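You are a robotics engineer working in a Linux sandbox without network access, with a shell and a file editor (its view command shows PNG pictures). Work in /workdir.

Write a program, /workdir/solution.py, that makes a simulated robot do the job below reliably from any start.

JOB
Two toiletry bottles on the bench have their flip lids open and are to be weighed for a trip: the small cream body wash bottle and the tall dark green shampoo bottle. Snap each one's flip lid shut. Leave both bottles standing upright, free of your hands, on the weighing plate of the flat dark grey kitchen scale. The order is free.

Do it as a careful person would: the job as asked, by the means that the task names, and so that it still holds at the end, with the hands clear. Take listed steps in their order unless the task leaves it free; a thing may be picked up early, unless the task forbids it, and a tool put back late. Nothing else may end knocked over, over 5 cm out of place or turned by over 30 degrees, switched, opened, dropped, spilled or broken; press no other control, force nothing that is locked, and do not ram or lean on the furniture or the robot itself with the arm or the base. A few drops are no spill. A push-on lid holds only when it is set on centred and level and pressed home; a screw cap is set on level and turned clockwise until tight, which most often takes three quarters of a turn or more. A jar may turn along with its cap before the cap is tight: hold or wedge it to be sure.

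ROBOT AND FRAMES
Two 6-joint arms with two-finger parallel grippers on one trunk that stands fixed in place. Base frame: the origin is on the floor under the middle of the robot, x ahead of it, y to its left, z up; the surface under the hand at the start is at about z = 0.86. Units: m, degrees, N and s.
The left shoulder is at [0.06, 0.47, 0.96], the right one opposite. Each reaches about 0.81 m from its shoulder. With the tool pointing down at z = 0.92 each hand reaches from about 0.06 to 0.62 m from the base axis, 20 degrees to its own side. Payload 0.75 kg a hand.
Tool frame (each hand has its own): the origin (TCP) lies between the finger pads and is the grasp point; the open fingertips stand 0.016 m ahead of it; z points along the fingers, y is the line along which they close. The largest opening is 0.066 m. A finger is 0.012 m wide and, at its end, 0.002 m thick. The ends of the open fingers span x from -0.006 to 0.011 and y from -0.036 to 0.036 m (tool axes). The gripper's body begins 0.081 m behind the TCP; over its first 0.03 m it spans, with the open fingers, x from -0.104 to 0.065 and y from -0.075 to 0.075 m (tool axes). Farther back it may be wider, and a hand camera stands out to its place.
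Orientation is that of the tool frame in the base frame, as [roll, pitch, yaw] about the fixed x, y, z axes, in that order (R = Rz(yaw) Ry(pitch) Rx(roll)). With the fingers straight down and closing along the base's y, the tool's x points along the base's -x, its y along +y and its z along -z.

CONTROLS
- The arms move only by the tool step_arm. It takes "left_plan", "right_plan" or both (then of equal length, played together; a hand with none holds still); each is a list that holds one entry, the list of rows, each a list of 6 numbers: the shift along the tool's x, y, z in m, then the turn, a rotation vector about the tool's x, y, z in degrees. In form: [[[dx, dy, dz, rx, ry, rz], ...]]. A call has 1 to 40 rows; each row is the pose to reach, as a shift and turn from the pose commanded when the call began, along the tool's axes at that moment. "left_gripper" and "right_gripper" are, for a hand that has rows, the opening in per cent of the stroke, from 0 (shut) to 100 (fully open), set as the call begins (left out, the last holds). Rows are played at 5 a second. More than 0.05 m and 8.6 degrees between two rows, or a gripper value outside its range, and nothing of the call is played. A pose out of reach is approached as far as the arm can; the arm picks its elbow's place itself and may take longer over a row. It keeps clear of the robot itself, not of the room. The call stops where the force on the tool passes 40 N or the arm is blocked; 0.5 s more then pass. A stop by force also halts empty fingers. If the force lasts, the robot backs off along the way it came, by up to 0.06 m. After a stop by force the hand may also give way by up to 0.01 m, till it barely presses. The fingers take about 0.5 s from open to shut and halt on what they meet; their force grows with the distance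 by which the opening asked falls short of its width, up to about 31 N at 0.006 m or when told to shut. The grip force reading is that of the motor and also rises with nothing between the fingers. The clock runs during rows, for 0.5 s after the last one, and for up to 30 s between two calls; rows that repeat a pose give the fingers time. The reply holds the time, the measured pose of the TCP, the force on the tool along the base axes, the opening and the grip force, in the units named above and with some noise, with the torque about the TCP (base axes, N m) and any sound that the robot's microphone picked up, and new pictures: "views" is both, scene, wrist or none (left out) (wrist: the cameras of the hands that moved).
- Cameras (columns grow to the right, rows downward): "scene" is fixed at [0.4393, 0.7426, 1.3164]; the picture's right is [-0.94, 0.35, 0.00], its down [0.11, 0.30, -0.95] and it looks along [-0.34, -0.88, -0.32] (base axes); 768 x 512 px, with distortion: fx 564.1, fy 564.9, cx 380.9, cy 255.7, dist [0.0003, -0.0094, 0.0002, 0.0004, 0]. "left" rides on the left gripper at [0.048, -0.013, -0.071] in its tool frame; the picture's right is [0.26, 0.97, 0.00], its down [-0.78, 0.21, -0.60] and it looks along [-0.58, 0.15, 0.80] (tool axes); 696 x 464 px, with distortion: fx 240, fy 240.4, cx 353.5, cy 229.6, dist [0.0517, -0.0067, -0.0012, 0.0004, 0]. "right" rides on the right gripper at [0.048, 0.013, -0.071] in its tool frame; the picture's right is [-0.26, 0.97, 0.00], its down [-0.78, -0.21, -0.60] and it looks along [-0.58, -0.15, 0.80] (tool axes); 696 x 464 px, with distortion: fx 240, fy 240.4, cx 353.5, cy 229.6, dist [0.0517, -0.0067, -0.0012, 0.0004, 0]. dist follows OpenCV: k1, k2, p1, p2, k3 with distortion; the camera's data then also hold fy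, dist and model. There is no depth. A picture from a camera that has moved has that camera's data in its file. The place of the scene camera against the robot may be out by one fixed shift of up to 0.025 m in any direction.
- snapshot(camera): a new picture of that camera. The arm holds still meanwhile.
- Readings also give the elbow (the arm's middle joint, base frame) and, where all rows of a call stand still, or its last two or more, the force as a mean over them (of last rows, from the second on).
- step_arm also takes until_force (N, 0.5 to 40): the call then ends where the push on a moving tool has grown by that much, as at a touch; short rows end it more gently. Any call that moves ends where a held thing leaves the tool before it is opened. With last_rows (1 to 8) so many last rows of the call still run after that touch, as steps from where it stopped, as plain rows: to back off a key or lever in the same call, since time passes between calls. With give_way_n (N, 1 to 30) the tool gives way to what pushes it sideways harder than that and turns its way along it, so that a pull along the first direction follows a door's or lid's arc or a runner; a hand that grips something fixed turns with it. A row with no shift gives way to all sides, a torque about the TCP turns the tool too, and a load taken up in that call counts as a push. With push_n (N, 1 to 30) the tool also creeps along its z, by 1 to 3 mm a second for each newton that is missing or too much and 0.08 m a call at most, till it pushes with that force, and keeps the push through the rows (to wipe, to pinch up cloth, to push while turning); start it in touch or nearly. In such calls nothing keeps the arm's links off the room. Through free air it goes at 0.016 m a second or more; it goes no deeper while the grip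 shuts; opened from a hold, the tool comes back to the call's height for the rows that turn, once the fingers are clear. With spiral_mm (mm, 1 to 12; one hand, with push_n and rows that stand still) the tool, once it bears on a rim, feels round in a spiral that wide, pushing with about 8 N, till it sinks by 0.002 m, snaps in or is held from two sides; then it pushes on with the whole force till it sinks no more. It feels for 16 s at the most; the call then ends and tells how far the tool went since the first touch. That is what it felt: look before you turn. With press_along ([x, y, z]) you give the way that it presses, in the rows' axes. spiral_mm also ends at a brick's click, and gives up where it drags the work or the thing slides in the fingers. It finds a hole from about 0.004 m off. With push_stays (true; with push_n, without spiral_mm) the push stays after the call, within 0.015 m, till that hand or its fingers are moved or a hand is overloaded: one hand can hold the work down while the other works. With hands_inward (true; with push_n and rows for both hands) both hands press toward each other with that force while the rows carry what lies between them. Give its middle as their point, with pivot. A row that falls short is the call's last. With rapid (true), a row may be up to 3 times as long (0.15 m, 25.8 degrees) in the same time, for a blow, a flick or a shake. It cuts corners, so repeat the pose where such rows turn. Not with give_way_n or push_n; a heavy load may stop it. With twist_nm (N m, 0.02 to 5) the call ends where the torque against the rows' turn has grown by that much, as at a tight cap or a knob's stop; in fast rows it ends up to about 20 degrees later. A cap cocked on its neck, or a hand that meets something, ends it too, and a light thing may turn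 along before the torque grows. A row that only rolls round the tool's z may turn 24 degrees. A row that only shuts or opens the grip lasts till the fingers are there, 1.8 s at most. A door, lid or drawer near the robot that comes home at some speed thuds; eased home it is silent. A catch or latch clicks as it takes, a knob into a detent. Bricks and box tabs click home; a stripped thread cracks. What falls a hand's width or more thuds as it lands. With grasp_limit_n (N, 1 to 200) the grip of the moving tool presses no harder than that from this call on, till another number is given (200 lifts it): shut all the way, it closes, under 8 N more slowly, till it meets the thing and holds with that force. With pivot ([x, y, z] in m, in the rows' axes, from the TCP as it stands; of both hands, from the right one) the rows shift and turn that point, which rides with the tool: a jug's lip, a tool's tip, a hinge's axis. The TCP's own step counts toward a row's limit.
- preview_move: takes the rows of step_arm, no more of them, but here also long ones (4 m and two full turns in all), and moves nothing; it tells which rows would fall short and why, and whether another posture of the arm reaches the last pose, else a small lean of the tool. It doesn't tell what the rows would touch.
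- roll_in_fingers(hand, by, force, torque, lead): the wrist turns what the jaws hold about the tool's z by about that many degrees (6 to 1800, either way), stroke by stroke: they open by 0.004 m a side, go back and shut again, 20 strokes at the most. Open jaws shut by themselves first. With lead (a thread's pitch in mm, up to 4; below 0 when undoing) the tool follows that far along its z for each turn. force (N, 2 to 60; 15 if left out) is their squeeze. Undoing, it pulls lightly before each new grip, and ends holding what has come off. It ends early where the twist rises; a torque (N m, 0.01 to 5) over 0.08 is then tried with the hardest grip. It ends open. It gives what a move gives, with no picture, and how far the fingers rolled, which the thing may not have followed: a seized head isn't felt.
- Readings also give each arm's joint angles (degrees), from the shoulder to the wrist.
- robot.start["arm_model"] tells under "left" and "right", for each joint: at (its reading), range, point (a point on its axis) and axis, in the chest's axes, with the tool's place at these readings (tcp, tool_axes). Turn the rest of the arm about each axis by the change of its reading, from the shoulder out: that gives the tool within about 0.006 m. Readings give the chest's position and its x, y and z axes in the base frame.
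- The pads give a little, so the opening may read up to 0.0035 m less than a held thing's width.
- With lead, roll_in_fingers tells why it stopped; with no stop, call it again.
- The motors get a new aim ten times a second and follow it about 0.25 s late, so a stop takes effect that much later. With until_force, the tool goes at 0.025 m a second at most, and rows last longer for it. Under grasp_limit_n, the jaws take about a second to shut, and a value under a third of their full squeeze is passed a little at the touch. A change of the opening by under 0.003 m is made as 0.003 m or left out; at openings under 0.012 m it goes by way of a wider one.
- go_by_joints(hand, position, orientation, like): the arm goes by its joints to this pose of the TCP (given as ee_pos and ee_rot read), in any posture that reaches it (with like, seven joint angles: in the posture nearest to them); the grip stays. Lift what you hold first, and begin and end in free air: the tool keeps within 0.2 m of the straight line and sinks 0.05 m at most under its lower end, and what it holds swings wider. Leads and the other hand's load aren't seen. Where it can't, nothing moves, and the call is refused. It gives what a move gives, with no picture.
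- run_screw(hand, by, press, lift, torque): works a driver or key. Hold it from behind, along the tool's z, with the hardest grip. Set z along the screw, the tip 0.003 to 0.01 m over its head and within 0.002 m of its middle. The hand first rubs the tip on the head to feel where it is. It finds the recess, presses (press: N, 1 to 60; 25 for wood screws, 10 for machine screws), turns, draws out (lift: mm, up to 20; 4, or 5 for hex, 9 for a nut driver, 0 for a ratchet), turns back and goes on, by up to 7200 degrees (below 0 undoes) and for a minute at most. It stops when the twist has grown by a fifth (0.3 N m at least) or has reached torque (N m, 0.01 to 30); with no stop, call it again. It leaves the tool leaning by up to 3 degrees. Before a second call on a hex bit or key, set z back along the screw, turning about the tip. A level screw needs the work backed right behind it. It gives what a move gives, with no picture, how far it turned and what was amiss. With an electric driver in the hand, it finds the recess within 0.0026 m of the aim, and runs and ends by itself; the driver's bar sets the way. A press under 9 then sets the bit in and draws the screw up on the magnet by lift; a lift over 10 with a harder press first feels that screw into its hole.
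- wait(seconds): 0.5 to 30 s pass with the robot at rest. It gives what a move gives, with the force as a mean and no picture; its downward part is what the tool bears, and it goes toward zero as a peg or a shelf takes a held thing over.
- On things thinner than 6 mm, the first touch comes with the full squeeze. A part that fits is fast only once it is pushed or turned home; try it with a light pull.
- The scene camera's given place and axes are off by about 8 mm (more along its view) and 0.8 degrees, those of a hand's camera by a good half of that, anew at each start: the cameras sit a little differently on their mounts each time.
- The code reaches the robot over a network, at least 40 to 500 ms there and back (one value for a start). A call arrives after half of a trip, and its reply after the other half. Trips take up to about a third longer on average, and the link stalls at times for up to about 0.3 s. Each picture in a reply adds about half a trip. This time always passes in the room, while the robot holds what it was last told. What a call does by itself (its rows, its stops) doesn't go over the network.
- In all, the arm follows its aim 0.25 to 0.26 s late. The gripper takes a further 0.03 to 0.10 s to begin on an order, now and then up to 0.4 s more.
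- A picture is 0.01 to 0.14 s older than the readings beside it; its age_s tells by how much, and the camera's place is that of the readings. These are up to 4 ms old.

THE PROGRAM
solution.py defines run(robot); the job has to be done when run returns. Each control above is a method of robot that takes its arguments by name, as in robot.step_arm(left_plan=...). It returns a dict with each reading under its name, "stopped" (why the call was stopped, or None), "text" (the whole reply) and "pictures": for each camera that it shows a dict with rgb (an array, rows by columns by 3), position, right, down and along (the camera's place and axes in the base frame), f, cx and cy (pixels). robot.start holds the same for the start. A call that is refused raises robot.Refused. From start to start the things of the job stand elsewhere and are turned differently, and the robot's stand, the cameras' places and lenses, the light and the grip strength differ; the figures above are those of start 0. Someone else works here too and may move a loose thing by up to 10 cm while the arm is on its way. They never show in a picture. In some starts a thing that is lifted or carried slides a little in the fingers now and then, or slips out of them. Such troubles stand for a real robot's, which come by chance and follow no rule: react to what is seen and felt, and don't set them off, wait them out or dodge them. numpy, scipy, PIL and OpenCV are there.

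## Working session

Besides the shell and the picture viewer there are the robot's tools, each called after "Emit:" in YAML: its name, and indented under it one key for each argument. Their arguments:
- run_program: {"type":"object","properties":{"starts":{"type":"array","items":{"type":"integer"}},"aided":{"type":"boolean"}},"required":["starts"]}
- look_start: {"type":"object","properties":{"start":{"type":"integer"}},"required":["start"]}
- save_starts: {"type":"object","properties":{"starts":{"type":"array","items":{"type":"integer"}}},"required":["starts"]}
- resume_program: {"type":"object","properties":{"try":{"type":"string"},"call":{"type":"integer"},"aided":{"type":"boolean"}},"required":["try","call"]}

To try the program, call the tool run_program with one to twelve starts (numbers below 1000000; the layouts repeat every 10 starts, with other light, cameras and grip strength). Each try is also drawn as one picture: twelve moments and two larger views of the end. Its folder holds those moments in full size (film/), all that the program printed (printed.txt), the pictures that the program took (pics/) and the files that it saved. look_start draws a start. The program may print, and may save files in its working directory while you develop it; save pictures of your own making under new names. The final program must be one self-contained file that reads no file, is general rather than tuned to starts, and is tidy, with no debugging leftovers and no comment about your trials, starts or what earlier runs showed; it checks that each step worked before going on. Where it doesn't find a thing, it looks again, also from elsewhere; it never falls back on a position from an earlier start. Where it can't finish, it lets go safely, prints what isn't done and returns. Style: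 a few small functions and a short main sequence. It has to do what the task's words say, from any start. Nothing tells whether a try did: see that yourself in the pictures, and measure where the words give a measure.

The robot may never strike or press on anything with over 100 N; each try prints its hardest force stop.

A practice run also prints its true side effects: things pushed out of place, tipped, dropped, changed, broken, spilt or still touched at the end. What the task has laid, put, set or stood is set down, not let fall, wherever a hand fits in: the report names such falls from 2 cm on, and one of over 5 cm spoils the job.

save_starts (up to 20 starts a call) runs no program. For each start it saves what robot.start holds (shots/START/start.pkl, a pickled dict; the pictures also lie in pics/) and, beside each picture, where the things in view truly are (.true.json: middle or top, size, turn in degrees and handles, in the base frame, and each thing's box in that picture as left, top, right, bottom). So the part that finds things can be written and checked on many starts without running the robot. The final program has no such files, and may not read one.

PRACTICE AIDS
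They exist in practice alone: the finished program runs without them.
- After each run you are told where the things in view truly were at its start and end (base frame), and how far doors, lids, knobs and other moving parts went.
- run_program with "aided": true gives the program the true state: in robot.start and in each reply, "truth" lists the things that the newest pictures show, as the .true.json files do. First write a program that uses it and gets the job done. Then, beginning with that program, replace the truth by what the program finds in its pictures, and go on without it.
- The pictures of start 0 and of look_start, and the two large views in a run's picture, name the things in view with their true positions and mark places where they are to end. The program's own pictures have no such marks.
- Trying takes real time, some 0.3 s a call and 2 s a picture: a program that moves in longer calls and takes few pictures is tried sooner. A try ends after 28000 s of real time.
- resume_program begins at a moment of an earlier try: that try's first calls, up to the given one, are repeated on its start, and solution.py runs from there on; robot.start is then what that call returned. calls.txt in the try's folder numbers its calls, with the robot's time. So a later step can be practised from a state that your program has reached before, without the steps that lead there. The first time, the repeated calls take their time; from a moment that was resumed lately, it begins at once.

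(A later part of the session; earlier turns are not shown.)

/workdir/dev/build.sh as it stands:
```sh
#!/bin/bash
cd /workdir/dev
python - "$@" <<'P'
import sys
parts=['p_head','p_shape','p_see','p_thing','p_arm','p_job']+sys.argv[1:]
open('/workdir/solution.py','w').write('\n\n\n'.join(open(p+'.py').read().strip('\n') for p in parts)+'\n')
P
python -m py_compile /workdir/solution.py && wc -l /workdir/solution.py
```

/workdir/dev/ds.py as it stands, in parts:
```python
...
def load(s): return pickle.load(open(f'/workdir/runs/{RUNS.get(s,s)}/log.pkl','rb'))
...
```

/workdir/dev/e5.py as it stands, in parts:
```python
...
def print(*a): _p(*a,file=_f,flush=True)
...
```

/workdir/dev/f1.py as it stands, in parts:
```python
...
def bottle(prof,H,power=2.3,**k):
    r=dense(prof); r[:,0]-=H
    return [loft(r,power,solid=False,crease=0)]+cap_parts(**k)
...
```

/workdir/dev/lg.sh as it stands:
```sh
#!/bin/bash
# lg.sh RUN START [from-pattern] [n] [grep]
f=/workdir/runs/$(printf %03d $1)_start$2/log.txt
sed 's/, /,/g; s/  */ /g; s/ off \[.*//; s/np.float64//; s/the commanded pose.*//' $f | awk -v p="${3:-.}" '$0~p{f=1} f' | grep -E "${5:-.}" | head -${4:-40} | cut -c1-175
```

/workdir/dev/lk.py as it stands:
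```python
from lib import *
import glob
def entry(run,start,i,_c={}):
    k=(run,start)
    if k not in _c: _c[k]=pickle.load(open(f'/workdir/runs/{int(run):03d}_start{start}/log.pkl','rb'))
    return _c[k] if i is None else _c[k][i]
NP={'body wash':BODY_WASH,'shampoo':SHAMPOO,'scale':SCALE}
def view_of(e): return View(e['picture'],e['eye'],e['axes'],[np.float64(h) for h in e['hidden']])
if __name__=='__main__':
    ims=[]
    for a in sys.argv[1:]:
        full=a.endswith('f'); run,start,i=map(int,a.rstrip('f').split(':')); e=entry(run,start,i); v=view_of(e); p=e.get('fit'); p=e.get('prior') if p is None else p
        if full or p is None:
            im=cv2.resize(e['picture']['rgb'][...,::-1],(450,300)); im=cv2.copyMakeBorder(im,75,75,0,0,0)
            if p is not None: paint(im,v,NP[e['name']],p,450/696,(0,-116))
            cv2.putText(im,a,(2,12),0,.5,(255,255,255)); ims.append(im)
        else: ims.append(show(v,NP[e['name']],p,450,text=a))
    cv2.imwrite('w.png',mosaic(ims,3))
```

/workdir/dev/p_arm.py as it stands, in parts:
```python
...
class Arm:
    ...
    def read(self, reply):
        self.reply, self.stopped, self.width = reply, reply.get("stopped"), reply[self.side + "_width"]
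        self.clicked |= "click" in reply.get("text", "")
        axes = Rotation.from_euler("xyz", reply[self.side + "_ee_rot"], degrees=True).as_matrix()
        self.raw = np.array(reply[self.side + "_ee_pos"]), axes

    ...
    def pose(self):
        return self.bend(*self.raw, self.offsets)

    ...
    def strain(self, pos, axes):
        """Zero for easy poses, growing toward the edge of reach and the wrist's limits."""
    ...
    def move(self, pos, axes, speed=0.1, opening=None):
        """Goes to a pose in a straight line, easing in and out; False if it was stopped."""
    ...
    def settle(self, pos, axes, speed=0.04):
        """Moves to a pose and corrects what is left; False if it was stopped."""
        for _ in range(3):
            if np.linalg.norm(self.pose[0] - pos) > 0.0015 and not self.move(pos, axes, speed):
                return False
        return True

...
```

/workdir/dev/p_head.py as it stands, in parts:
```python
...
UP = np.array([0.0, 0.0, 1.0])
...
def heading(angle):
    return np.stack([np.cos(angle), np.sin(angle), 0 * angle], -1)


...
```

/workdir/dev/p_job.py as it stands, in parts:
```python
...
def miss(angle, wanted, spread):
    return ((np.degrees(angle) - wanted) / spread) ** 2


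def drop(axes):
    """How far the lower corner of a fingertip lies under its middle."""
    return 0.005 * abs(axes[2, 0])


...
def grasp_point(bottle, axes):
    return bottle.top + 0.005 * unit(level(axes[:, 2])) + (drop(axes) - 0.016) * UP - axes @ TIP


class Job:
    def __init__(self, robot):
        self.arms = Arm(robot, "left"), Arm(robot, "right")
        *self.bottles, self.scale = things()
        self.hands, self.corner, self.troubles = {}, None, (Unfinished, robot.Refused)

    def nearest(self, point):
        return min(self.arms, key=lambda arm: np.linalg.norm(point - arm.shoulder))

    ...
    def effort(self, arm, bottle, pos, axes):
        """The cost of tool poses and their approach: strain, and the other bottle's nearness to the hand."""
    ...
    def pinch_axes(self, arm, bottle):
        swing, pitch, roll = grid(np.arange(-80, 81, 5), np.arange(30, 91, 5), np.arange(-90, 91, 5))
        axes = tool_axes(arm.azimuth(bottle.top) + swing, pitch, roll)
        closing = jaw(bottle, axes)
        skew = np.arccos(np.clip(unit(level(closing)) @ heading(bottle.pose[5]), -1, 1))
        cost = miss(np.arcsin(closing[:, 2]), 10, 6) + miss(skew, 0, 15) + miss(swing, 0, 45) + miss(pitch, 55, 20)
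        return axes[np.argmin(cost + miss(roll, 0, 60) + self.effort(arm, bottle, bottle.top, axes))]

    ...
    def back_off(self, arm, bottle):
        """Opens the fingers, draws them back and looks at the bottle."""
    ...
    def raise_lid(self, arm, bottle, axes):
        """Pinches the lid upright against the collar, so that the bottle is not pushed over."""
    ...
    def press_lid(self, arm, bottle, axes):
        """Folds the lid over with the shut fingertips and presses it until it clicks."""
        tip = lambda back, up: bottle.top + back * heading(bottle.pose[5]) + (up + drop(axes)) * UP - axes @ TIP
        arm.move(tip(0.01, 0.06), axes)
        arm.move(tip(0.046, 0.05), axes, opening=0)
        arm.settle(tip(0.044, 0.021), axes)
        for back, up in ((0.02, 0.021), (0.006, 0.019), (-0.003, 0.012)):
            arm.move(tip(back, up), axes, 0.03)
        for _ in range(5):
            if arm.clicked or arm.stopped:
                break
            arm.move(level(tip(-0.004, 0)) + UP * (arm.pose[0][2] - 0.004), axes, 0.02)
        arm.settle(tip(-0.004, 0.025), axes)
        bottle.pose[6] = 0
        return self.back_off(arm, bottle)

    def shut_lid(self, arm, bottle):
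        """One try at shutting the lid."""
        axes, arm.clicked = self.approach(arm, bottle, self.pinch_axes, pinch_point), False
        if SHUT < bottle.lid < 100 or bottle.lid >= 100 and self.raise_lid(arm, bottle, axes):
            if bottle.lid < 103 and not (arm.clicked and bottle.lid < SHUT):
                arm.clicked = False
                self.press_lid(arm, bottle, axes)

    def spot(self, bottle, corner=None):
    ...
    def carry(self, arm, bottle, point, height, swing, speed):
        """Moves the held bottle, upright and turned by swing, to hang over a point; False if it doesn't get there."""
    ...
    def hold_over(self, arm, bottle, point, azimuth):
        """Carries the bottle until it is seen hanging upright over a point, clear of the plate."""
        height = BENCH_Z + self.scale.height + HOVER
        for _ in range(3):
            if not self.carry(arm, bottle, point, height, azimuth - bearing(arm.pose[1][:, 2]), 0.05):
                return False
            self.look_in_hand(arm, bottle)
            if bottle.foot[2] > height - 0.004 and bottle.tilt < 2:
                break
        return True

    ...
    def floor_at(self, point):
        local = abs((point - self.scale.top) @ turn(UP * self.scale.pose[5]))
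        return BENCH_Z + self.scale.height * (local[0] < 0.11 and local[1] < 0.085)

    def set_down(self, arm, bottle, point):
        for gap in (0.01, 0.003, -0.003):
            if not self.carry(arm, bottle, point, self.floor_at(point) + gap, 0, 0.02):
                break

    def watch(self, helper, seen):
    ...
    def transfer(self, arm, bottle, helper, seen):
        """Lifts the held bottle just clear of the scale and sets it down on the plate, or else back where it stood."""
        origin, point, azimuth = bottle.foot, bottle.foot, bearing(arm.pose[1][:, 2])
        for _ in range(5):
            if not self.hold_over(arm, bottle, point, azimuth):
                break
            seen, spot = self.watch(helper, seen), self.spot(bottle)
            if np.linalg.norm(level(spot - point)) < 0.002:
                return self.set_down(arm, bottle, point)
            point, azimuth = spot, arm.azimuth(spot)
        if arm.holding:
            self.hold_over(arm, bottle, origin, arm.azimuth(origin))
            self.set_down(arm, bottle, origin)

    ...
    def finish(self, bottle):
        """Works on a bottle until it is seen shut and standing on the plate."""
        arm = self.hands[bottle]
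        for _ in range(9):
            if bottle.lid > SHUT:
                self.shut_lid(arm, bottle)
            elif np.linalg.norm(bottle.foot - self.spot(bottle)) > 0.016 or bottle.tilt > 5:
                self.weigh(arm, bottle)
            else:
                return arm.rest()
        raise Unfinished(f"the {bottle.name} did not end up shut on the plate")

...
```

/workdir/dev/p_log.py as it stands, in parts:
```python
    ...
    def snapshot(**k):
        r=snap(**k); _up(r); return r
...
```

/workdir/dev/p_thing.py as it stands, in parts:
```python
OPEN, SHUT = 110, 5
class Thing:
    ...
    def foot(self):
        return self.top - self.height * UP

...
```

```bash
cd /workdir/dev && ./lg.sh 12 65 'weigh shampoo' 200 | awk '/transfer/{exit} {print}' | tail -6; for d in ../runs/01[012]_*; do echo -n "${d##*start}: "; awk '/> transfer/{printf " |%s(w%s) ",substr($3,1,1),w} /grip 0 /{w=$3} /HAND/{match($0,/rel \[[^]]*\]/); s=substr($0,RSTART,RLENGTH); n=split(s,a,","); printf "%d ", a[3]} /left the tool/&&!/row [12] /{printf "LOST "}' $d/log.txt; echo; done; ./lg.sh 12 57 'press_lid' 16
```

```text
 LOOK 46 r shampoo 0.47 [0.3249,-0.2083,1.0571] tilt [-0.1,0.2] yaw 205 lid 1.6 | T [0.322,-0.204] [0.86,1.057] tilt 0 yaw 206 lid -0.0
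 mv r 265.1 [0.321,-0.212,1.058] err [-1.5,-0.4,-0.2] 0.2 w 0.0659 F [-2.0,-1.0,6.0] T [0.322,-0.204] [0.86,1.057] tilt 0 yaw 206 lid -0.0
 mv r 266.2 [0.321,-0.212,1.058] err [0.8,0.7,1.4] 0.2 w 0.0659 F [-10.0,-7.0,-7.0] T [0.322,-0.204] [0.86,1.057] tilt 0 yaw 206 lid -0.0
 mv r 267.3 [0.321,-0.212,1.058] err [0.1,-0.4,-1.8] 0.2 w 0.0659 F [6.0,5.0,4.0] T [0.322,-0.204] [0.86,1.057] tilt 0 yaw 206 lid -0.0
 LOOK 47 r shampoo 0.51 [0.3241,-0.2087,1.0573] tilt [0.4,-0.5] yaw 204 lid 0.8 | T [0.322,-0.204] [0.86,1.057] tilt 0 yaw 206 lid -0.0
 grip 0 0.0264 33.2 T [0.315,-0.214] [0.86,1.059] tilt 2 yaw 203 lid 0.0
31:  |b(w0.0302) LOST  |b(w0.0302) 0 -1  |s(w0.0304) 0 0 
32:  |s(w0.0302) -3 -3 
33:  |b(w0.03) -2 -1  |s(w0.0304) 0 0 
34:  |b(w0.0299) 0 0  |s(w0.0304) -1 0 
35: 
36: 
37:  |b(w0.0301) 0 0  |s(w0.0302) -3 -3 
38: 
39:  |b(w0.0299) -2 -2  |s(w0.0303) -1 -2 
42: 
44:  |b(w0.0299) -1 -3 -3  |s(w0.0304) 0 0 0 
45:  |b(w0.0302) -1 -2 -2 
46:  |b(w0.03) -1 -1  |s(w0.0304) LOST  |s(w0.0301) 1 1 1 
47:  |b(w0.03) -2 -2  |s(w0.0305) -2 -2 -2 -2 
48:  |b(w0.0301) 0 -1 -1  |s(w0.0301) -1 -1 -1 
50:  |b(w0.03) 0 0  |s(w0.03) 0 0 0  |s(w0.0266) 0 0 0 
51:  |b(w0.0301) -1 -2  |s(w0.0303) -1 -1 -1 
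52:  |b(w0.0298) 0 0  |s(w0.0301) -1 -1 -1 
53:  |b(w0.03) -3 -3  |s(w0.0302) 0 0 0 0 
54:  |b(w0.0298) -1 -1  |s(w0.0304) -2 -2 
55:  |b(w0.0301) -2 0 -2 0 0  |s(w0.0261) 2 3 3 
56:  |b(w0.0302) -1 -1  |s(w0.0302) 0 0 0 
57:  |b(w0.0303) 0 0  |s(w0.0306) 0 -17 -20 -21 LOST  |s(w0.0303) 0 0 0 0 
58:  |b(w0.03) 0 0  |s(w0.03) -1 -1 -4 
59:  |b(w0.0297) -2 LOST  |b(w0.03) 0 0 0  |s(w0.0304) 0 0 0 
62:  |b(w0.0301) 0 0  |s(w0.0301) 0 -2 -2 -2 
65:  |b(w0.0298) -17 -18 -17  |s(w0.0264) -16 -19 -22 -25 -26 -28  |s(w0.0304) -1 -1 -1 
 > press_lid shampoo
 mv r 292.0 [0.415,0.071,1.151] err [-9.9,-2.3,-3.2] 0.8 w 0.0658 F [-5.0,-13.0,-4.0] 
 mv r 293.3 [0.419,0.106,1.141] err [-12.7,-36.7,1.7] 0.7 w 0.0 F [-1.0,3.0,4.0] T [0.422,0.066] [0.878,1.075] tilt 0 yaw 84 lid 20.3
 mv r 294.7 [0.419,0.104,1.112] err [-11.8,-31.1,21.5] 0.6 w 0.0 F [0.0,6.0,6.0] T [0.422,0.066] [0.878,1.075] tilt 0 yaw 84 lid 20.3
 mv r 295.7 [0.419,0.104,1.112] err [-11.1,-30.5,19.9] 0.7 w 0.0 F [-4.0,-12.0,-1.0] T [0.422,0.066] [0.878,1.075] tilt 0 yaw 84 lid 20.3
 mv r 297.0 [0.419,0.104,1.112] err [-9.3,-28.0,15.7] 0.7 w 0.0 F [-4.0,-14.0,-2.0] T [0.422,0.066] [0.878,1.075] tilt 0 yaw 84 lid 20.3
 mv r 298.8 [0.416,0.081,1.112] err [1.0,-3.1,1.3] 0.6 w 0.0 F [-2.0,-4.0,3.0] T [0.422,0.066] [0.878,1.075] tilt 0 yaw 84 lid 20.3
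 mv r 300.6 [0.414,0.067,1.11] err [-0.1,0.8,-3.3] 0.5 w 0.0 F [12.0,35.0,9.0] T [0.422,0.066] [0.878,1.075] tilt 0 yaw 84 lid 20.3
 !! right 302.0 None ['heard: click'] [11.5,33.4,7.7]
 mv r 302.0 [0.413,0.058,1.103] err [0.4,0.8,-0.1] 0.1 w 0.0 F [12.0,33.0,8.0] T [0.422,0.066] [0.878,1.075] tilt 0 yaw 84 lid 0.0
 mv r 303.4 [0.413,0.057,1.116] err [1.0,0.7,-1.8] 0.6 w 0.0 F [-10.0,-26.0,-11.0] T [0.422,0.066] [0.878,1.075] tilt 0 yaw 84 lid 0.0
 mv r 304.4 [0.413,0.057,1.116] err [0.2,-1.8,2.8] 0.4 w 0.0 F [-11.0,-28.0,-11.0] T [0.422,0.066] [0.878,1.075] tilt 0 yaw 84 lid 0.0
 mv r 305.5 [0.413,0.057,1.116] err [-0.2,0.2,1.0] 0.4 w 0.0 F [-10.0,-30.0,-11.0] T [0.422,0.066] [0.878,1.075] tilt 0 yaw 84 lid 0.0
 > back_off shampoo
 grip 0.066 0.0658 0.0 T [0.422,0.066] [0.878,1.075] tilt 0 yaw 84 lid 0.0
 mv r 310.4 [0.367,0.049,1.148] err [-2.2,0.0,0.4] 0.7 w 0.0658 F [10.0,30.0,9.0] T [0.422,0.066] [0.878,1.075] tilt 0 yaw 84 lid 0.0
```

```bash
cd /workdir/dev && for d in ../runs/012_*; do echo -n "${d##*start}: "; awk '/> weigh/{n=substr($3,1,1)} /^ *axes/{ax=$3 $4 $5 " rel " $10} /grip 0 /{printf " | %s %s w%s",n,ax,$3}' $d/log.txt; echo; done; python lk.py 12:65:47f 12:65:48f 12:65:50f 12:57:46f 12:57:47f 12:57:49f
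```

```text
50:  | b [-25.0,48.0,0.0] rel 162 w0.03 | s [18.0,45.0,-0.0] rel -146 w0.03 | s [10.0,45.0,0.0] rel -151 w0.0266
51:  | b [-30.0,48.0,-0.0] rel 22 w0.0301 | s [-18.0,45.0,-0.0] rel 144 w0.0303
52:  | b [0.0,48.0,0.0] rel 18 w0.0298 | s [42.0,45.0,-0.0] rel -145 w0.0301
53:  | b [0.0,48.0,0.0] rel -176 w0.03 | s [-15.0,35.0,0.0] rel 170 w0.0302
54:  | b [-40.0,45.0,0.0] rel 144 w0.0298 | s [32.0,45.0,-0.0] rel 22 w0.0304
55:  | b [15.0,45.0,-0.0] rel 21 w0.0301 | s [0.0,45.0,0.0] rel 162 w0.0261
56:  | b [-53.0,45.0,0.0] rel -24 w0.0302 | s [28.0,30.0,0.0] rel 11 w0.0302
57:  | b [-55.0,45.0,0.0] rel 144 w0.0303 | s [20.0,45.0,0.0] rel 21 w0.0306 | s [15.0,42.0,0.0] rel 15 w0.0303
58:  | b [-52.0,40.0,0.0] rel -23 w0.03 | s [28.0,45.0,0.0] rel -145 w0.03
59:  | b [20.0,45.0,0.0] rel -146 w0.0297 | b [15.0,45.0,0.0] rel -145 w0.03 | s [20.0,38.0,0.0] rel -144 w0.0304
62:  | b [0.0,48.0,0.0] rel 20 w0.0301 | s [40.0,45.0,0.0] rel -144 w0.0301
65:  | b [18.0,45.0,0.0] rel 22 w0.0298 | s [0.0,45.0,0.0] rel 162 w0.0264 | s [5.0,45.0,0.0] rel 158 w0.0304
```

View /workdir/dev/w.png

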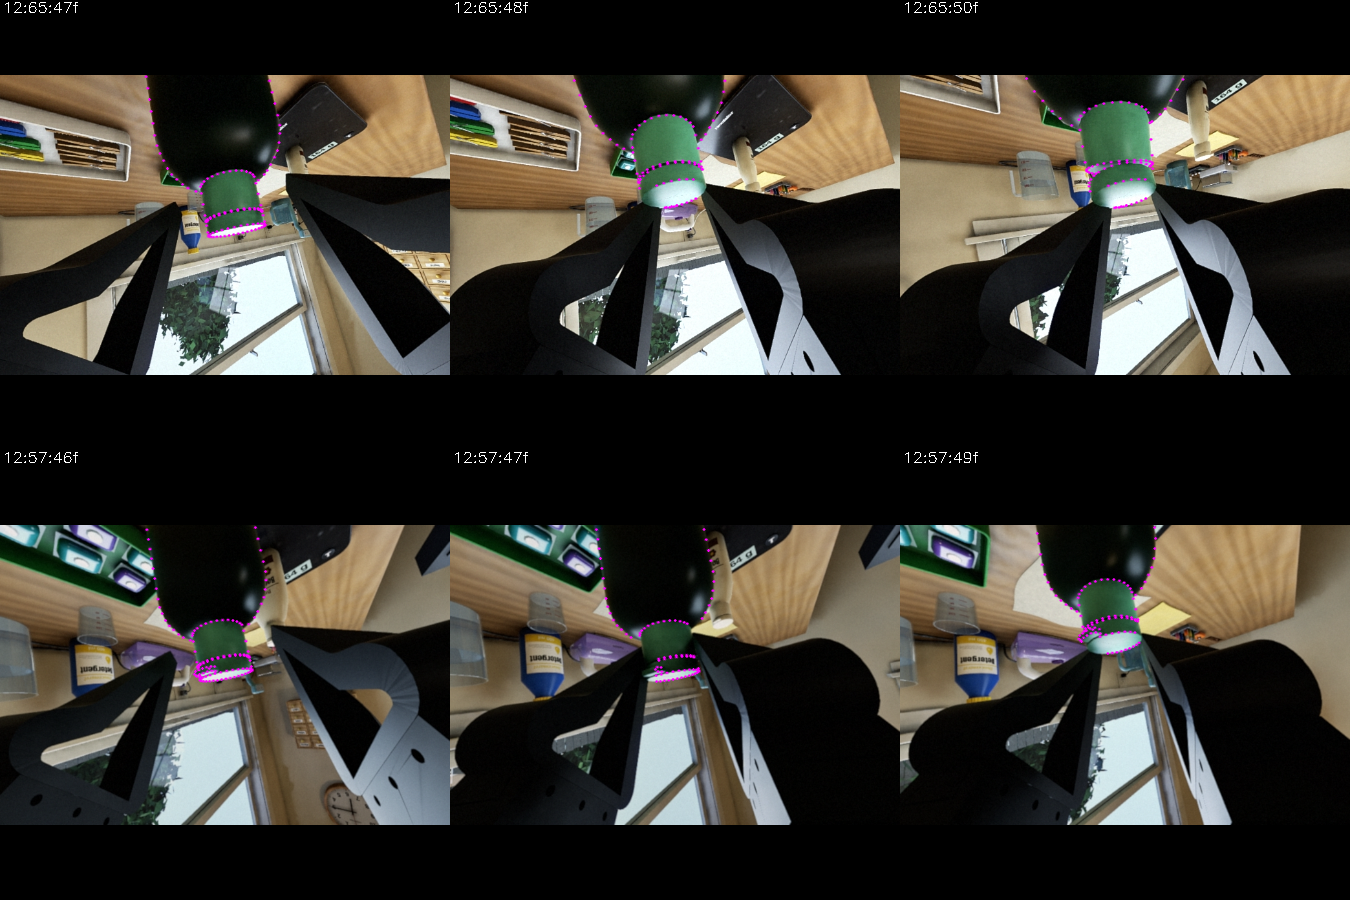

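```bash
cd /workdir/dev && ./lg.sh 12 55 'weigh shampoo' 200 | grep -B5 -A4 'grip 0 ' ; ./lg.sh 12 50 'recheck' 200 | grep -B3 -A4 'grip 0 '; ./lg.sh 12 53 'weigh shampoo' 200 | grep -B3 -A4 'grip 0 '
```

```text
 mv r 247.8 [0.31,-0.224,1.074] err [0.0,0.3,0.4] 0.2 w 0.0657 F [-2.0,0.0,9.0] T [0.321,-0.204] [0.86,1.057] tilt 0 yaw 206 lid -0.0
 LOOK 48 r shampoo 0.45 [0.3239,-0.2097,1.0573] tilt [0.2,-0.2] yaw 202 lid 1.4 | T [0.321,-0.204] [0.86,1.057] tilt 0 yaw 206 lid -0.0
 mv r 250.5 [0.32,-0.213,1.059] err [-2.1,-0.2,1.7] 0.1 w 0.0657 F [2.0,-0.0,9.0] T [0.321,-0.204] [0.86,1.057] tilt 0 yaw 206 lid -0.0
 mv r 251.4 [0.32,-0.213,1.059] err [0.5,-0.3,0.0] 0.0 w 0.0657 F [1.0,0.0,9.0] T [0.321,-0.204] [0.86,1.057] tilt 0 yaw 206 lid -0.0
 LOOK 49 r shampoo 0.47 [0.3238,-0.2096,1.0572] tilt [0.3,-0.4] yaw 198 lid 1.0 | T [0.321,-0.204] [0.86,1.057] tilt 0 yaw 206 lid -0.0
 grip 0 0.0261 21.4 T [0.317,-0.215] [0.86,1.06] tilt 4 yaw 198 lid -0.0
 > transfer shampoo
 mv r 256.3 [0.321,-0.213,1.095] err [0.9,0.9,-7.2] 1.0 w 0.0261 F [2.0,2.0,-15.0] T [0.316,-0.215] [0.89,1.089] tilt 3 yaw 197 lid 0.0
 HAND 50 [0.3132,-0.2218,1.0885] tilt [1.2,-3.6] yaw 192 lid 0.0 rel [-10.3,-9.5,2.5] | T [0.316,-0.215] [0.89,1.089] tilt 3 yaw 197 lid 0.0
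 mv r 258.0 [0.334,-0.2,1.091] err [-3.1,-2.0,5.0] 0.6 w 0.0262 F [-10.0,-8.0,-14.0] T [0.32,-0.206] [0.9,1.097] tilt 0 yaw 197 lid 0.0
 mv r 313.5 [0.323,0.044,1.076] err [0.8,1.6,3.9] 0.9 w 0.0661 F [-3.0,-4.0,3.0] T [0.324,0.039] [0.878,1.075] tilt 0 yaw 277 lid -0.0
 mv r 314.5 [0.323,0.044,1.076] err [0.7,0.5,-0.4] 0.2 w 0.0661 F [-1.0,-1.0,4.0] T [0.324,0.039] [0.878,1.075] tilt 0 yaw 277 lid -0.0
 LOOK 62 r shampoo 0.51 [0.3243,0.0486,1.0748] tilt [0.4,-0.0] yaw 282 lid 1.1 | T [0.324,0.039] [0.878,1.075] tilt 0 yaw 277 lid -0.0
 grip 0 0.0266 25.9 T [0.321,0.026] [0.878,1.076] tilt 1 yaw 266 lid -0.0
 > transfer shampoo
 mv r 319.0 [0.323,0.045,1.095] err [-0.1,-0.7,-9.7] 0.9 w 0.0266 F [-11.0,-18.0,-13.0] T [0.321,0.024] [0.888,1.086] tilt 1 yaw 266 lid -0.0
 HAND 63 [0.3232,0.034,1.085] tilt [-0.1,1.3] yaw 269 lid 0.8 rel [-2.3,-10.0,0.9] | T [0.321,0.024] [0.888,1.086] tilt 1 yaw 266 lid -0.0
 mv r 320.7 [0.327,0.059,1.093] err [-2.5,-1.1,1.8] 0.1 w 0.0266 F [-10.0,-20.0,-13.0] T [0.325,0.038] [0.898,1.095] tilt 0 yaw 265 lid -0.0
 LOOK 43 r shampoo 0.45 [0.4038,-0.1145,1.0564] tilt [0.5,-1.0] yaw 204 lid 1.6 | T [0.406,-0.108] [0.86,1.057] tilt 0 yaw 204 lid -0.0
 mv r 221.9 [0.397,-0.118,1.056] err [1.0,-0.1,0.2] 0.2 w 0.066 F [-8.0,-10.0,-2.0] T [0.406,-0.108] [0.86,1.057] tilt 0 yaw 204 lid -0.0
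 LOOK 44 r shampoo 0.38 [0.4043,-0.1144,1.0561] tilt [-0.6,1.0] yaw 219 lid 4.9 | T [0.406,-0.108] [0.86,1.057] tilt 0 yaw 204 lid -0.0
 grip 0 0.0302 32.0 T [0.407,-0.108] [0.86,1.057] tilt 0 yaw 204 lid -0.0
 > transfer shampoo
 mv r 227.1 [0.399,-0.118,1.095] err [-0.7,-0.5,-9.4] 1.0 w 0.0302 F [3.0,3.0,-12.0] T [0.406,-0.108] [0.888,1.085] tilt 0 yaw 204 lid -0.0
 HAND 45 [0.4021,-0.1156,1.0851] tilt [0.1,-0.8] yaw 220 lid 2.4 rel [4.9,3.0,-0.6] | T [0.406,-0.108] [0.888,1.085] tilt 0 yaw 204 lid -0.0
 mv r 228.6 [0.399,-0.117,1.095] err [0.2,0.8,4.1] 0.5 w 0.0302 F [-8.0,-12.0,-10.0] T [0.407,-0.106] [0.901,1.099] tilt 1 yaw 204 lid -0.0
```

```bash
cd /workdir/dev && awk '$0~/ 2(4[7-9]|5[0-6])\./' ../runs/012_start55/calls.txt | cut -c1-150; head -3 ../runs/012_start55/calls.txt | cut -c1-150
```

```text
130 247.8 s step_arm
131 247.9 s snapshot
132 250.5 s step_arm
133 251.4 s step_arm
134 251.5 s snapshot
135 254.4 s step_arm
136 256.3 s step_arm
137 256.4 s snapshot
1 3.2 s step_arm
2 3.3 s snapshot
3 11.2 s step_arm
```

```bash
cd /workdir && cat > solution.py <<'E'
import numpy as np
from scipy.spatial.transform import Rotation
def run(robot):
    r=robot.start; A=Rotation.from_euler('xyz',r['right_ee_rot'],degrees=True).as_matrix()
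    f=A[:,2]*[1,1,0]; f/=np.linalg.norm(f); F=np.array([f,np.cross([0,0,1],f),[0,0,1]])
    def T(r):
        t={t['name']:t for t in r['truth']}['shampoo bottle']; return np.array([*t['centre'][:2],t['foot_top_z'][1]]),t['yaw'],t['tilt']
    b0=T(robot.snapshot(camera='right'))[0]; p0=np.array(r['right_ee_pos']); b=b0
    def go(goal):
        nonlocal r
        for k in range(4):
            d=goal-r['right_ee_pos']
            if np.linalg.norm(d)<.001: break
            r=robot.step_arm(right_plan=[[[*(A.T@d*s),0,0,0] for s in (.25,.5,.75,1,1)]])
    for df,dz in [(0,0),(-2,0),(-4,0),(2,0),(4,0),(6,0),(0,3),(0,-3),(3,3),(-3,-3),(-6,0),(0,0)]:
        go(p0+b-b0+F.T@np.array([df,0,dz])/1000)
        rel=F@(r['right_ee_pos']-b-(p0-b0))*1000
        r=robot.step_arm(right_plan=[[[0]*6]*5],right_gripper=0); b1,yaw,tilt=T(r)
        print('rel',rel.round(1),'w',r['right_width'],'moved',(F@(b1-b)*1000).round(),'yaw',yaw,'tilt',tilt)
        r=robot.step_arm(right_plan=[[[0]*6]*8],right_gripper=100); b=T(r)[0]
E
```

```text
(no output)
```

Emit:
resume_program:
  try: "012_start55"
  call: 133
  aided: true

```text
start 55: the program ran to its end; ended at 363 s after 64 calls; force stops 0; side effects: none; picture: runs/013_start55/film.png
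truly, at the start (base frame, m): body wash bottle flip lid middle [0.471, 0.261, 1.002], turned to 110.0 degrees (shut 0.0, open 150.0); body wash bottle middle [0.447, 0.256, 0.923], turned -79.0 degrees; kitchen scale pan top [0.4, 0.072, 0.878], turned 180.0 degrees; shampoo bottle flip lid middle [0.299, -0.214, 1.072], turned to 110.0 degrees (shut 0.0, open 150.0); shampoo bottle middle [0.321, -0.204, 0.958], turned 115.0 degrees; kitchen scale tare button middle [0.345, 0.176, 0.879], slid to -0.0 (shut 0.0, open 0.002); kitchen scale middle [0.4, 0.09, 0.869], turned 180.0 degrees; clothespin jaw middle [0.525, -0.368, 0.869], turned to -0.0 degrees (shut 0.0, open 14.0); clothespin middle [0.533, -0.371, 0.869], turned -89.0 degrees; clothespin jaw middle [0.553, -0.372, 0.869], turned to -0.0 degrees (shut 0.0, open 14.0); clothespin middle [0.561, -0.375, 0.869], turned -88.0 degrees; clothespin jaw middle [0.525, -0.277, 0.869], turned to -0.0 degrees (shut 0.0, open 14.0); clothespin jaw middle [0.581, -0.367, 0.869], turned to -0.0 degrees (shut 0.0, open 14.0); clothespin middle [0.533, -0.28, 0.869], turned -86.0 degrees; clothespin middle [0.589, -0.37, 0.869], turned -87.0 degrees; peg tray middle [0.58, -0.325, 0.872], turned -90.0 degrees
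truly, at the end (base frame, m): body wash bottle flip lid middle [0.427, 0.101, 1.009], turned to -0.0 degrees (shut 0.0, open 150.0); body wash bottle middle [0.428, 0.101, 0.941], turned -114.0 degrees; kitchen scale pan top [0.4, 0.072, 0.878], turned 180.0 degrees; shampoo bottle flip lid middle [0.339, -0.207, 1.061], turned to 0.0 degrees (shut 0.0, open 150.0); shampoo bottle middle [0.338, -0.207, 0.958], turned 70.0 degrees; clothespin jaw middle [0.525, -0.277, 0.869], turned to -0.0 degrees (shut 0.0, open 14.0); clothespin middle [0.533, -0.28, 0.869], turned -86.0 degrees; laundry pod middle [0.548, -0.128, 0.873], turned -93.0 degrees; clothespin jaw middle [0.553, -0.272, 0.869], turned to -0.0 degrees (shut 0.0, open 14.0); clothespin middle [0.561, -0.275, 0.869], turned -87.0 degrees; clothespin jaw middle [0.525, -0.368, 0.869], turned to -0.0 degrees (shut 0.0, open 14.0); laundry pod middle [0.548, -0.075, 0.873], turned -84.0 degrees; clothespin middle [0.533, -0.371, 0.869], turned -89.0 degrees; clothespin jaw middle [0.581, -0.276, 0.869], turned to -0.0 degrees (shut 0.0, open 14.0); clothespin middle [0.589, -0.28, 0.869], turned -90.0 degrees; laundry pod middle [0.594, -0.127, 0.873], turned -95.0 degrees
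truly, parts that move: body wash bottle flip lid turns from 0 (shut) to 150 (open) degrees: 110 at the start, 0 to 110 on the way, -0 at the end; shampoo bottle flip lid turns from 0 (shut) to 150 (open) degrees: 110 at the start, -0 to 110 on the way, 0 at the end; kitchen scale tare button slides from 0 (shut) to 2 (open) mm: -0 at the start, -0 to -0 on the way, -0 at the end; clothespin jaw turns from 0 (shut) to 14 (open) degrees: -0 at the start, -0 to -0 on the way, -0 at the end; clothespin jaw turns from 0 (shut) to 14 (open) degrees: -0 at the start, -0 to -0 on the way, -0 at the end; clothespin jaw turns from 0 (shut) to 14 (open) degrees: -0 at the start, -0 to -0 on the way, -0 at the end; clothespin jaw turns from 0 (shut) to 14 (open) degrees: -0 at the start, -0 to -0 on the way, -0 at the end; clothespin jaw turns from 0 (shut) to 14 (open) degrees: -0 at the start, -0 to -0 on the way, -0 at the end
rel [0. 0. 0.] w 0.0258 moved [-13.  -5.   3.] yaw 105.0 tilt 4
rel [-2.3 -0.1  2.1] w 0.0304 moved [-0. -3.  1.] yaw 105.0 tilt 0
rel [-4.7 -0.1 -1. ] w 0.0 moved [13. -3.  3.] yaw 99.0 tilt 4
rel [3.  0.3 0.7] w 0.0301 moved [-0. -1.  1.] yaw 100.0 tilt 1
rel [5.1 0.7 0. ] w 0.0301 moved [-1. -1.  1.] yaw 104.0 tilt 0
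rel [ 4.7 -0.1 -1.6] w 0.0301 moved [-3. -3.  1.] yaw 104.0 tilt 0
rel [ 0.6 -0.1  2.5] w 0.0303 moved [-1. -1.  1.] yaw 104.0 tilt 1
rel [-0.1  1.  -0.7] w 0.0301 moved [ 7. -2.  1.] yaw 78.0 tilt 1
rel [3.3 0.1 2.3] w 0.0301 moved [ 1. -1.  0.] yaw 81.0 tilt 0
rel [-3.  -0.5 -3.2] w 0.0327 moved [4. 2. 2.] yaw 70.0 tilt 2
rel [-5.9  0.7  1.5] w 0.0304 moved [-0. -1.  1.] yaw 70.0 tilt 1
rel [ 1.6 -0.5  1.7] w 0.0331 moved [0. 0. 1.] yaw 70.0 tilt 1
```

```bash
cd /workdir/dev && python - <<'E'
def sub(f,a,b):
    s=open(f).read(); assert s.count(a)==1,(f,a,s.count(a))
    open(f,'w').write(s.replace(a,b))
sub('p_job.py','(drop(axes) - 0.016) * UP','(drop(axes) - 0.0135) * UP')
sub('p_job.py','''class Job:''','''def has_slid(arm, bottle):
    """Whether the bottle has sunk so far that the fingers hold its lid rather than its collar."""
    return arm.pose[0][2] - grasp_point(bottle, arm.pose[1])[2] > 0.008


class Job:''')
sub('p_job.py','''            if bottle.foot[2] > height - 0.004 and bottle.tilt < 2:''','''            if has_slid(arm, bottle) or bottle.foot[2] > height - 0.004 and bottle.tilt < 2:''')
sub('p_job.py','''        for gap in (0.01, 0.003, -0.003):
            if not self.carry(arm, bottle, point, self.floor_at(point) + gap, 0, 0.02):
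                break
''','''        for height in self.floor_at(point) + np.array([0.01, 0.003, -0.003]):
            if height < bottle.foot[2] and not self.carry(arm, bottle, point, height, 0, 0.02):
                break
''')
sub('p_job.py','''        """Lifts the held bottle just clear of the scale and sets it down on the plate, or else back where it stood."""''',
'''        """Takes the held bottle to the plate. It is set down at once if it slides, and back if the way is blocked."""''')
sub('p_job.py','''                break
            seen, spot = self.watch''','''                break
            if has_slid(arm, bottle):
                return self.set_down(arm, bottle, bottle.foot)
            seen, spot = self.watch''')
sub('p_job.py','bottle.tilt > 5','bottle.tilt > 8')
sub('p_job.py','''        arm.move(tip(0.01, 0.06), axes)
        arm.move(tip(0.046, 0.05), axes, opening=0)
        arm.settle(tip(0.044, 0.021), axes)
''','''        behind = np.interp(bottle.lid, (30, 65), (0.022, 0.045))
        arm.move(tip(0.01, 0.06), axes)
        arm.move(tip(behind, 0.05), axes, opening=0)
        arm.settle(tip(behind, 0.021), axes)
''')
sub('p_job.py','''        return axes[np.argmin(cost + miss(roll, 0, 60) + self.effort(arm, bottle, bottle.top, axes))]''',
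'''        cost += miss(roll, 0, 60) + arm.strain(bottle.top + 0.04 * (heading(bottle.pose[5]) + UP), axes) / 3
        return axes[np.argmin(cost + self.effort(arm, bottle, bottle.top, axes))]''')
sub('p_job.py','''        if SHUT < bottle.lid < 100 or bottle.lid >= 100 and self.raise_lid(arm, bottle, axes):
            if bottle.lid < 103 and not (arm.clicked and bottle.lid < SHUT):
                arm.clicked = False
                self.press_lid(arm, bottle, axes)
''','''        if bottle.lid < SHUT or bottle.lid > 100 and not self.raise_lid(arm, bottle, axes):
            return
        if bottle.lid < 103 and not (arm.clicked and bottle.lid < SHUT):
            self.press_lid(arm, bottle, axes)
''')
sub('p_job.py','''        behind = np.interp(bottle.lid, (30, 65), (0.022, 0.045))
''','''        behind, arm.clicked = np.interp(bottle.lid, (30, 65), (0.022, 0.045)), False
''')
sub('p_job.py','''        bottle.pose[6] = 0
        return self.back_off(arm, bottle)''','''        bottle.pose[6] = 0
        self.back_off(arm, bottle)''')
E
sed -n '/def raise_lid/,/def spot/p' p_job.py
```

```text
    def raise_lid(self, arm, bottle, axes):
        """Pinches the lid upright against the collar, so that the bottle is not pushed over."""
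        if self.close_in(arm, bottle, pinch_point, axes, (0.022, 0)):
            start, closing = pinch_point(bottle, axes), jaw(bottle, axes)
            shift = closing * ((bottle.top - start) @ closing + 0.002)
            for share, width in ((0.33, 0.056), (0.67, 0.046), (1, 0.038), (1, 0.033)):
                arm.move(start + share * shift, axes, opening=width)
        return self.back_off(arm, bottle)

    def press_lid(self, arm, bottle, axes):
        """Folds the lid over with the shut fingertips and presses it until it clicks."""
        tip = lambda back, up: bottle.top + back * heading(bottle.pose[5]) + (up + drop(axes)) * UP - axes @ TIP
        behind, arm.clicked = np.interp(bottle.lid, (30, 65), (0.022, 0.045)), False
        arm.move(tip(0.01, 0.06), axes)
        arm.move(tip(behind, 0.05), axes, opening=0)
        arm.settle(tip(behind, 0.021), axes)
        for back, up in ((0.02, 0.021), (0.006, 0.019), (-0.003, 0.012)):
            arm.move(tip(back, up), axes, 0.03)
        for _ in range(5):
            if arm.clicked or arm.stopped:
                break
            arm.move(level(tip(-0.004, 0)) + UP * (arm.pose[0][2] - 0.004), axes, 0.02)
        arm.settle(tip(-0.004, 0.025), axes)
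        bottle.pose[6] = 0
        self.back_off(arm, bottle)

    def shut_lid(self, arm, bottle):
        """One try at shutting the lid."""
        axes, arm.clicked = self.approach(arm, bottle, self.pinch_axes, pinch_point), False
        if bottle.lid < SHUT or bottle.lid > 100 and not self.raise_lid(arm, bottle, axes):
            return
        if bottle.lid < 103 and not (arm.clicked and bottle.lid < SHUT):
            self.press_lid(arm, bottle, axes)

    def spot(self, bottle, corner=None):
```

```bash
cd /workdir/dev && ./build.sh p_log && python - <<'E'
import pickle,glob,numpy as np
for d in sorted(glob.glob('/workdir/runs/01[012]_*')):
    L=pickle.load(open(d+'/log.pkl','rb')); first={}; mv={}
    for e in L:
        for n,t in e['truth'].items():
            if 'centre' not in t or n in('clothespin','clothespin jaw','laundry pod') or 'lid' in n: continue
            if 'bottle' in n and n+' flip lid' in e['truth'] and e['truth'][n+' flip lid'].get('now',110)<109: continue
            c=np.array(t['centre'][:2]); first.setdefault(n,c)
            if np.linalg.norm(c-first[n])>.006: mv[n]=(c-first[n]).round(3).tolist()
    if mv: print(d[-7:],mv)
print(sorted(first))
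E
```

```text
926 /workdir/solution.py
start31 {'rechargeable battery': [0.04, 0.0]}
start32 {'rechargeable battery': [0.0, -0.033]}
start33 {'rechargeable battery': [0.0, 0.033]}
start34 {'rechargeable battery': [0.0, 0.033]}
start35 {'rechargeable battery': [0.04, 0.0]}
start36 {'rechargeable battery': [0.04, 0.033]}
start37 {'rechargeable battery': [0.04, -0.033]}
start38 {'rechargeable battery': [0.0, 0.066]}
start39 {'rechargeable battery': [0.04, 0.0]}
start42 {'rechargeable battery': [0.04, 0.033]}
start44 {'rechargeable battery': [0.0, -0.066]}
start45 {'rechargeable battery': [0.04, -0.033]}
start46 {'rechargeable battery': [0.0, 0.066]}
start47 {'rechargeable battery': [0.04, 0.0]}
start48 {'rechargeable battery': [-0.04, 0.0]}
start50 {'rechargeable battery': [0.04, 0.033]}
start51 {'rechargeable battery': [0.0, 0.066]}
start52 {'rechargeable battery': [0.04, 0.033]}
start53 {'rechargeable battery': [-0.04, 0.033]}
start54 {'rechargeable battery': [0.0, 0.066]}
start55 {'rechargeable battery': [0.0, -0.033]}
start56 {'rechargeable battery': [0.04, 0.033]}
start57 {'rechargeable battery': [0.04, 0.033]}
start58 {'rechargeable battery': [0.04, 0.0]}
start62 {'rechargeable battery': [0.04, 0.033]}
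start65 {'rechargeable battery': [0.04, -0.033]}
['body wash bottle', 'dosing cup', 'garment steamer', 'kitchen scale', 'kitchen scale tare button', 'peg tray', 'pod tub', 'rechargeable battery', 'shampoo bottle', 'tea towel', 'yellow washcloth']
```

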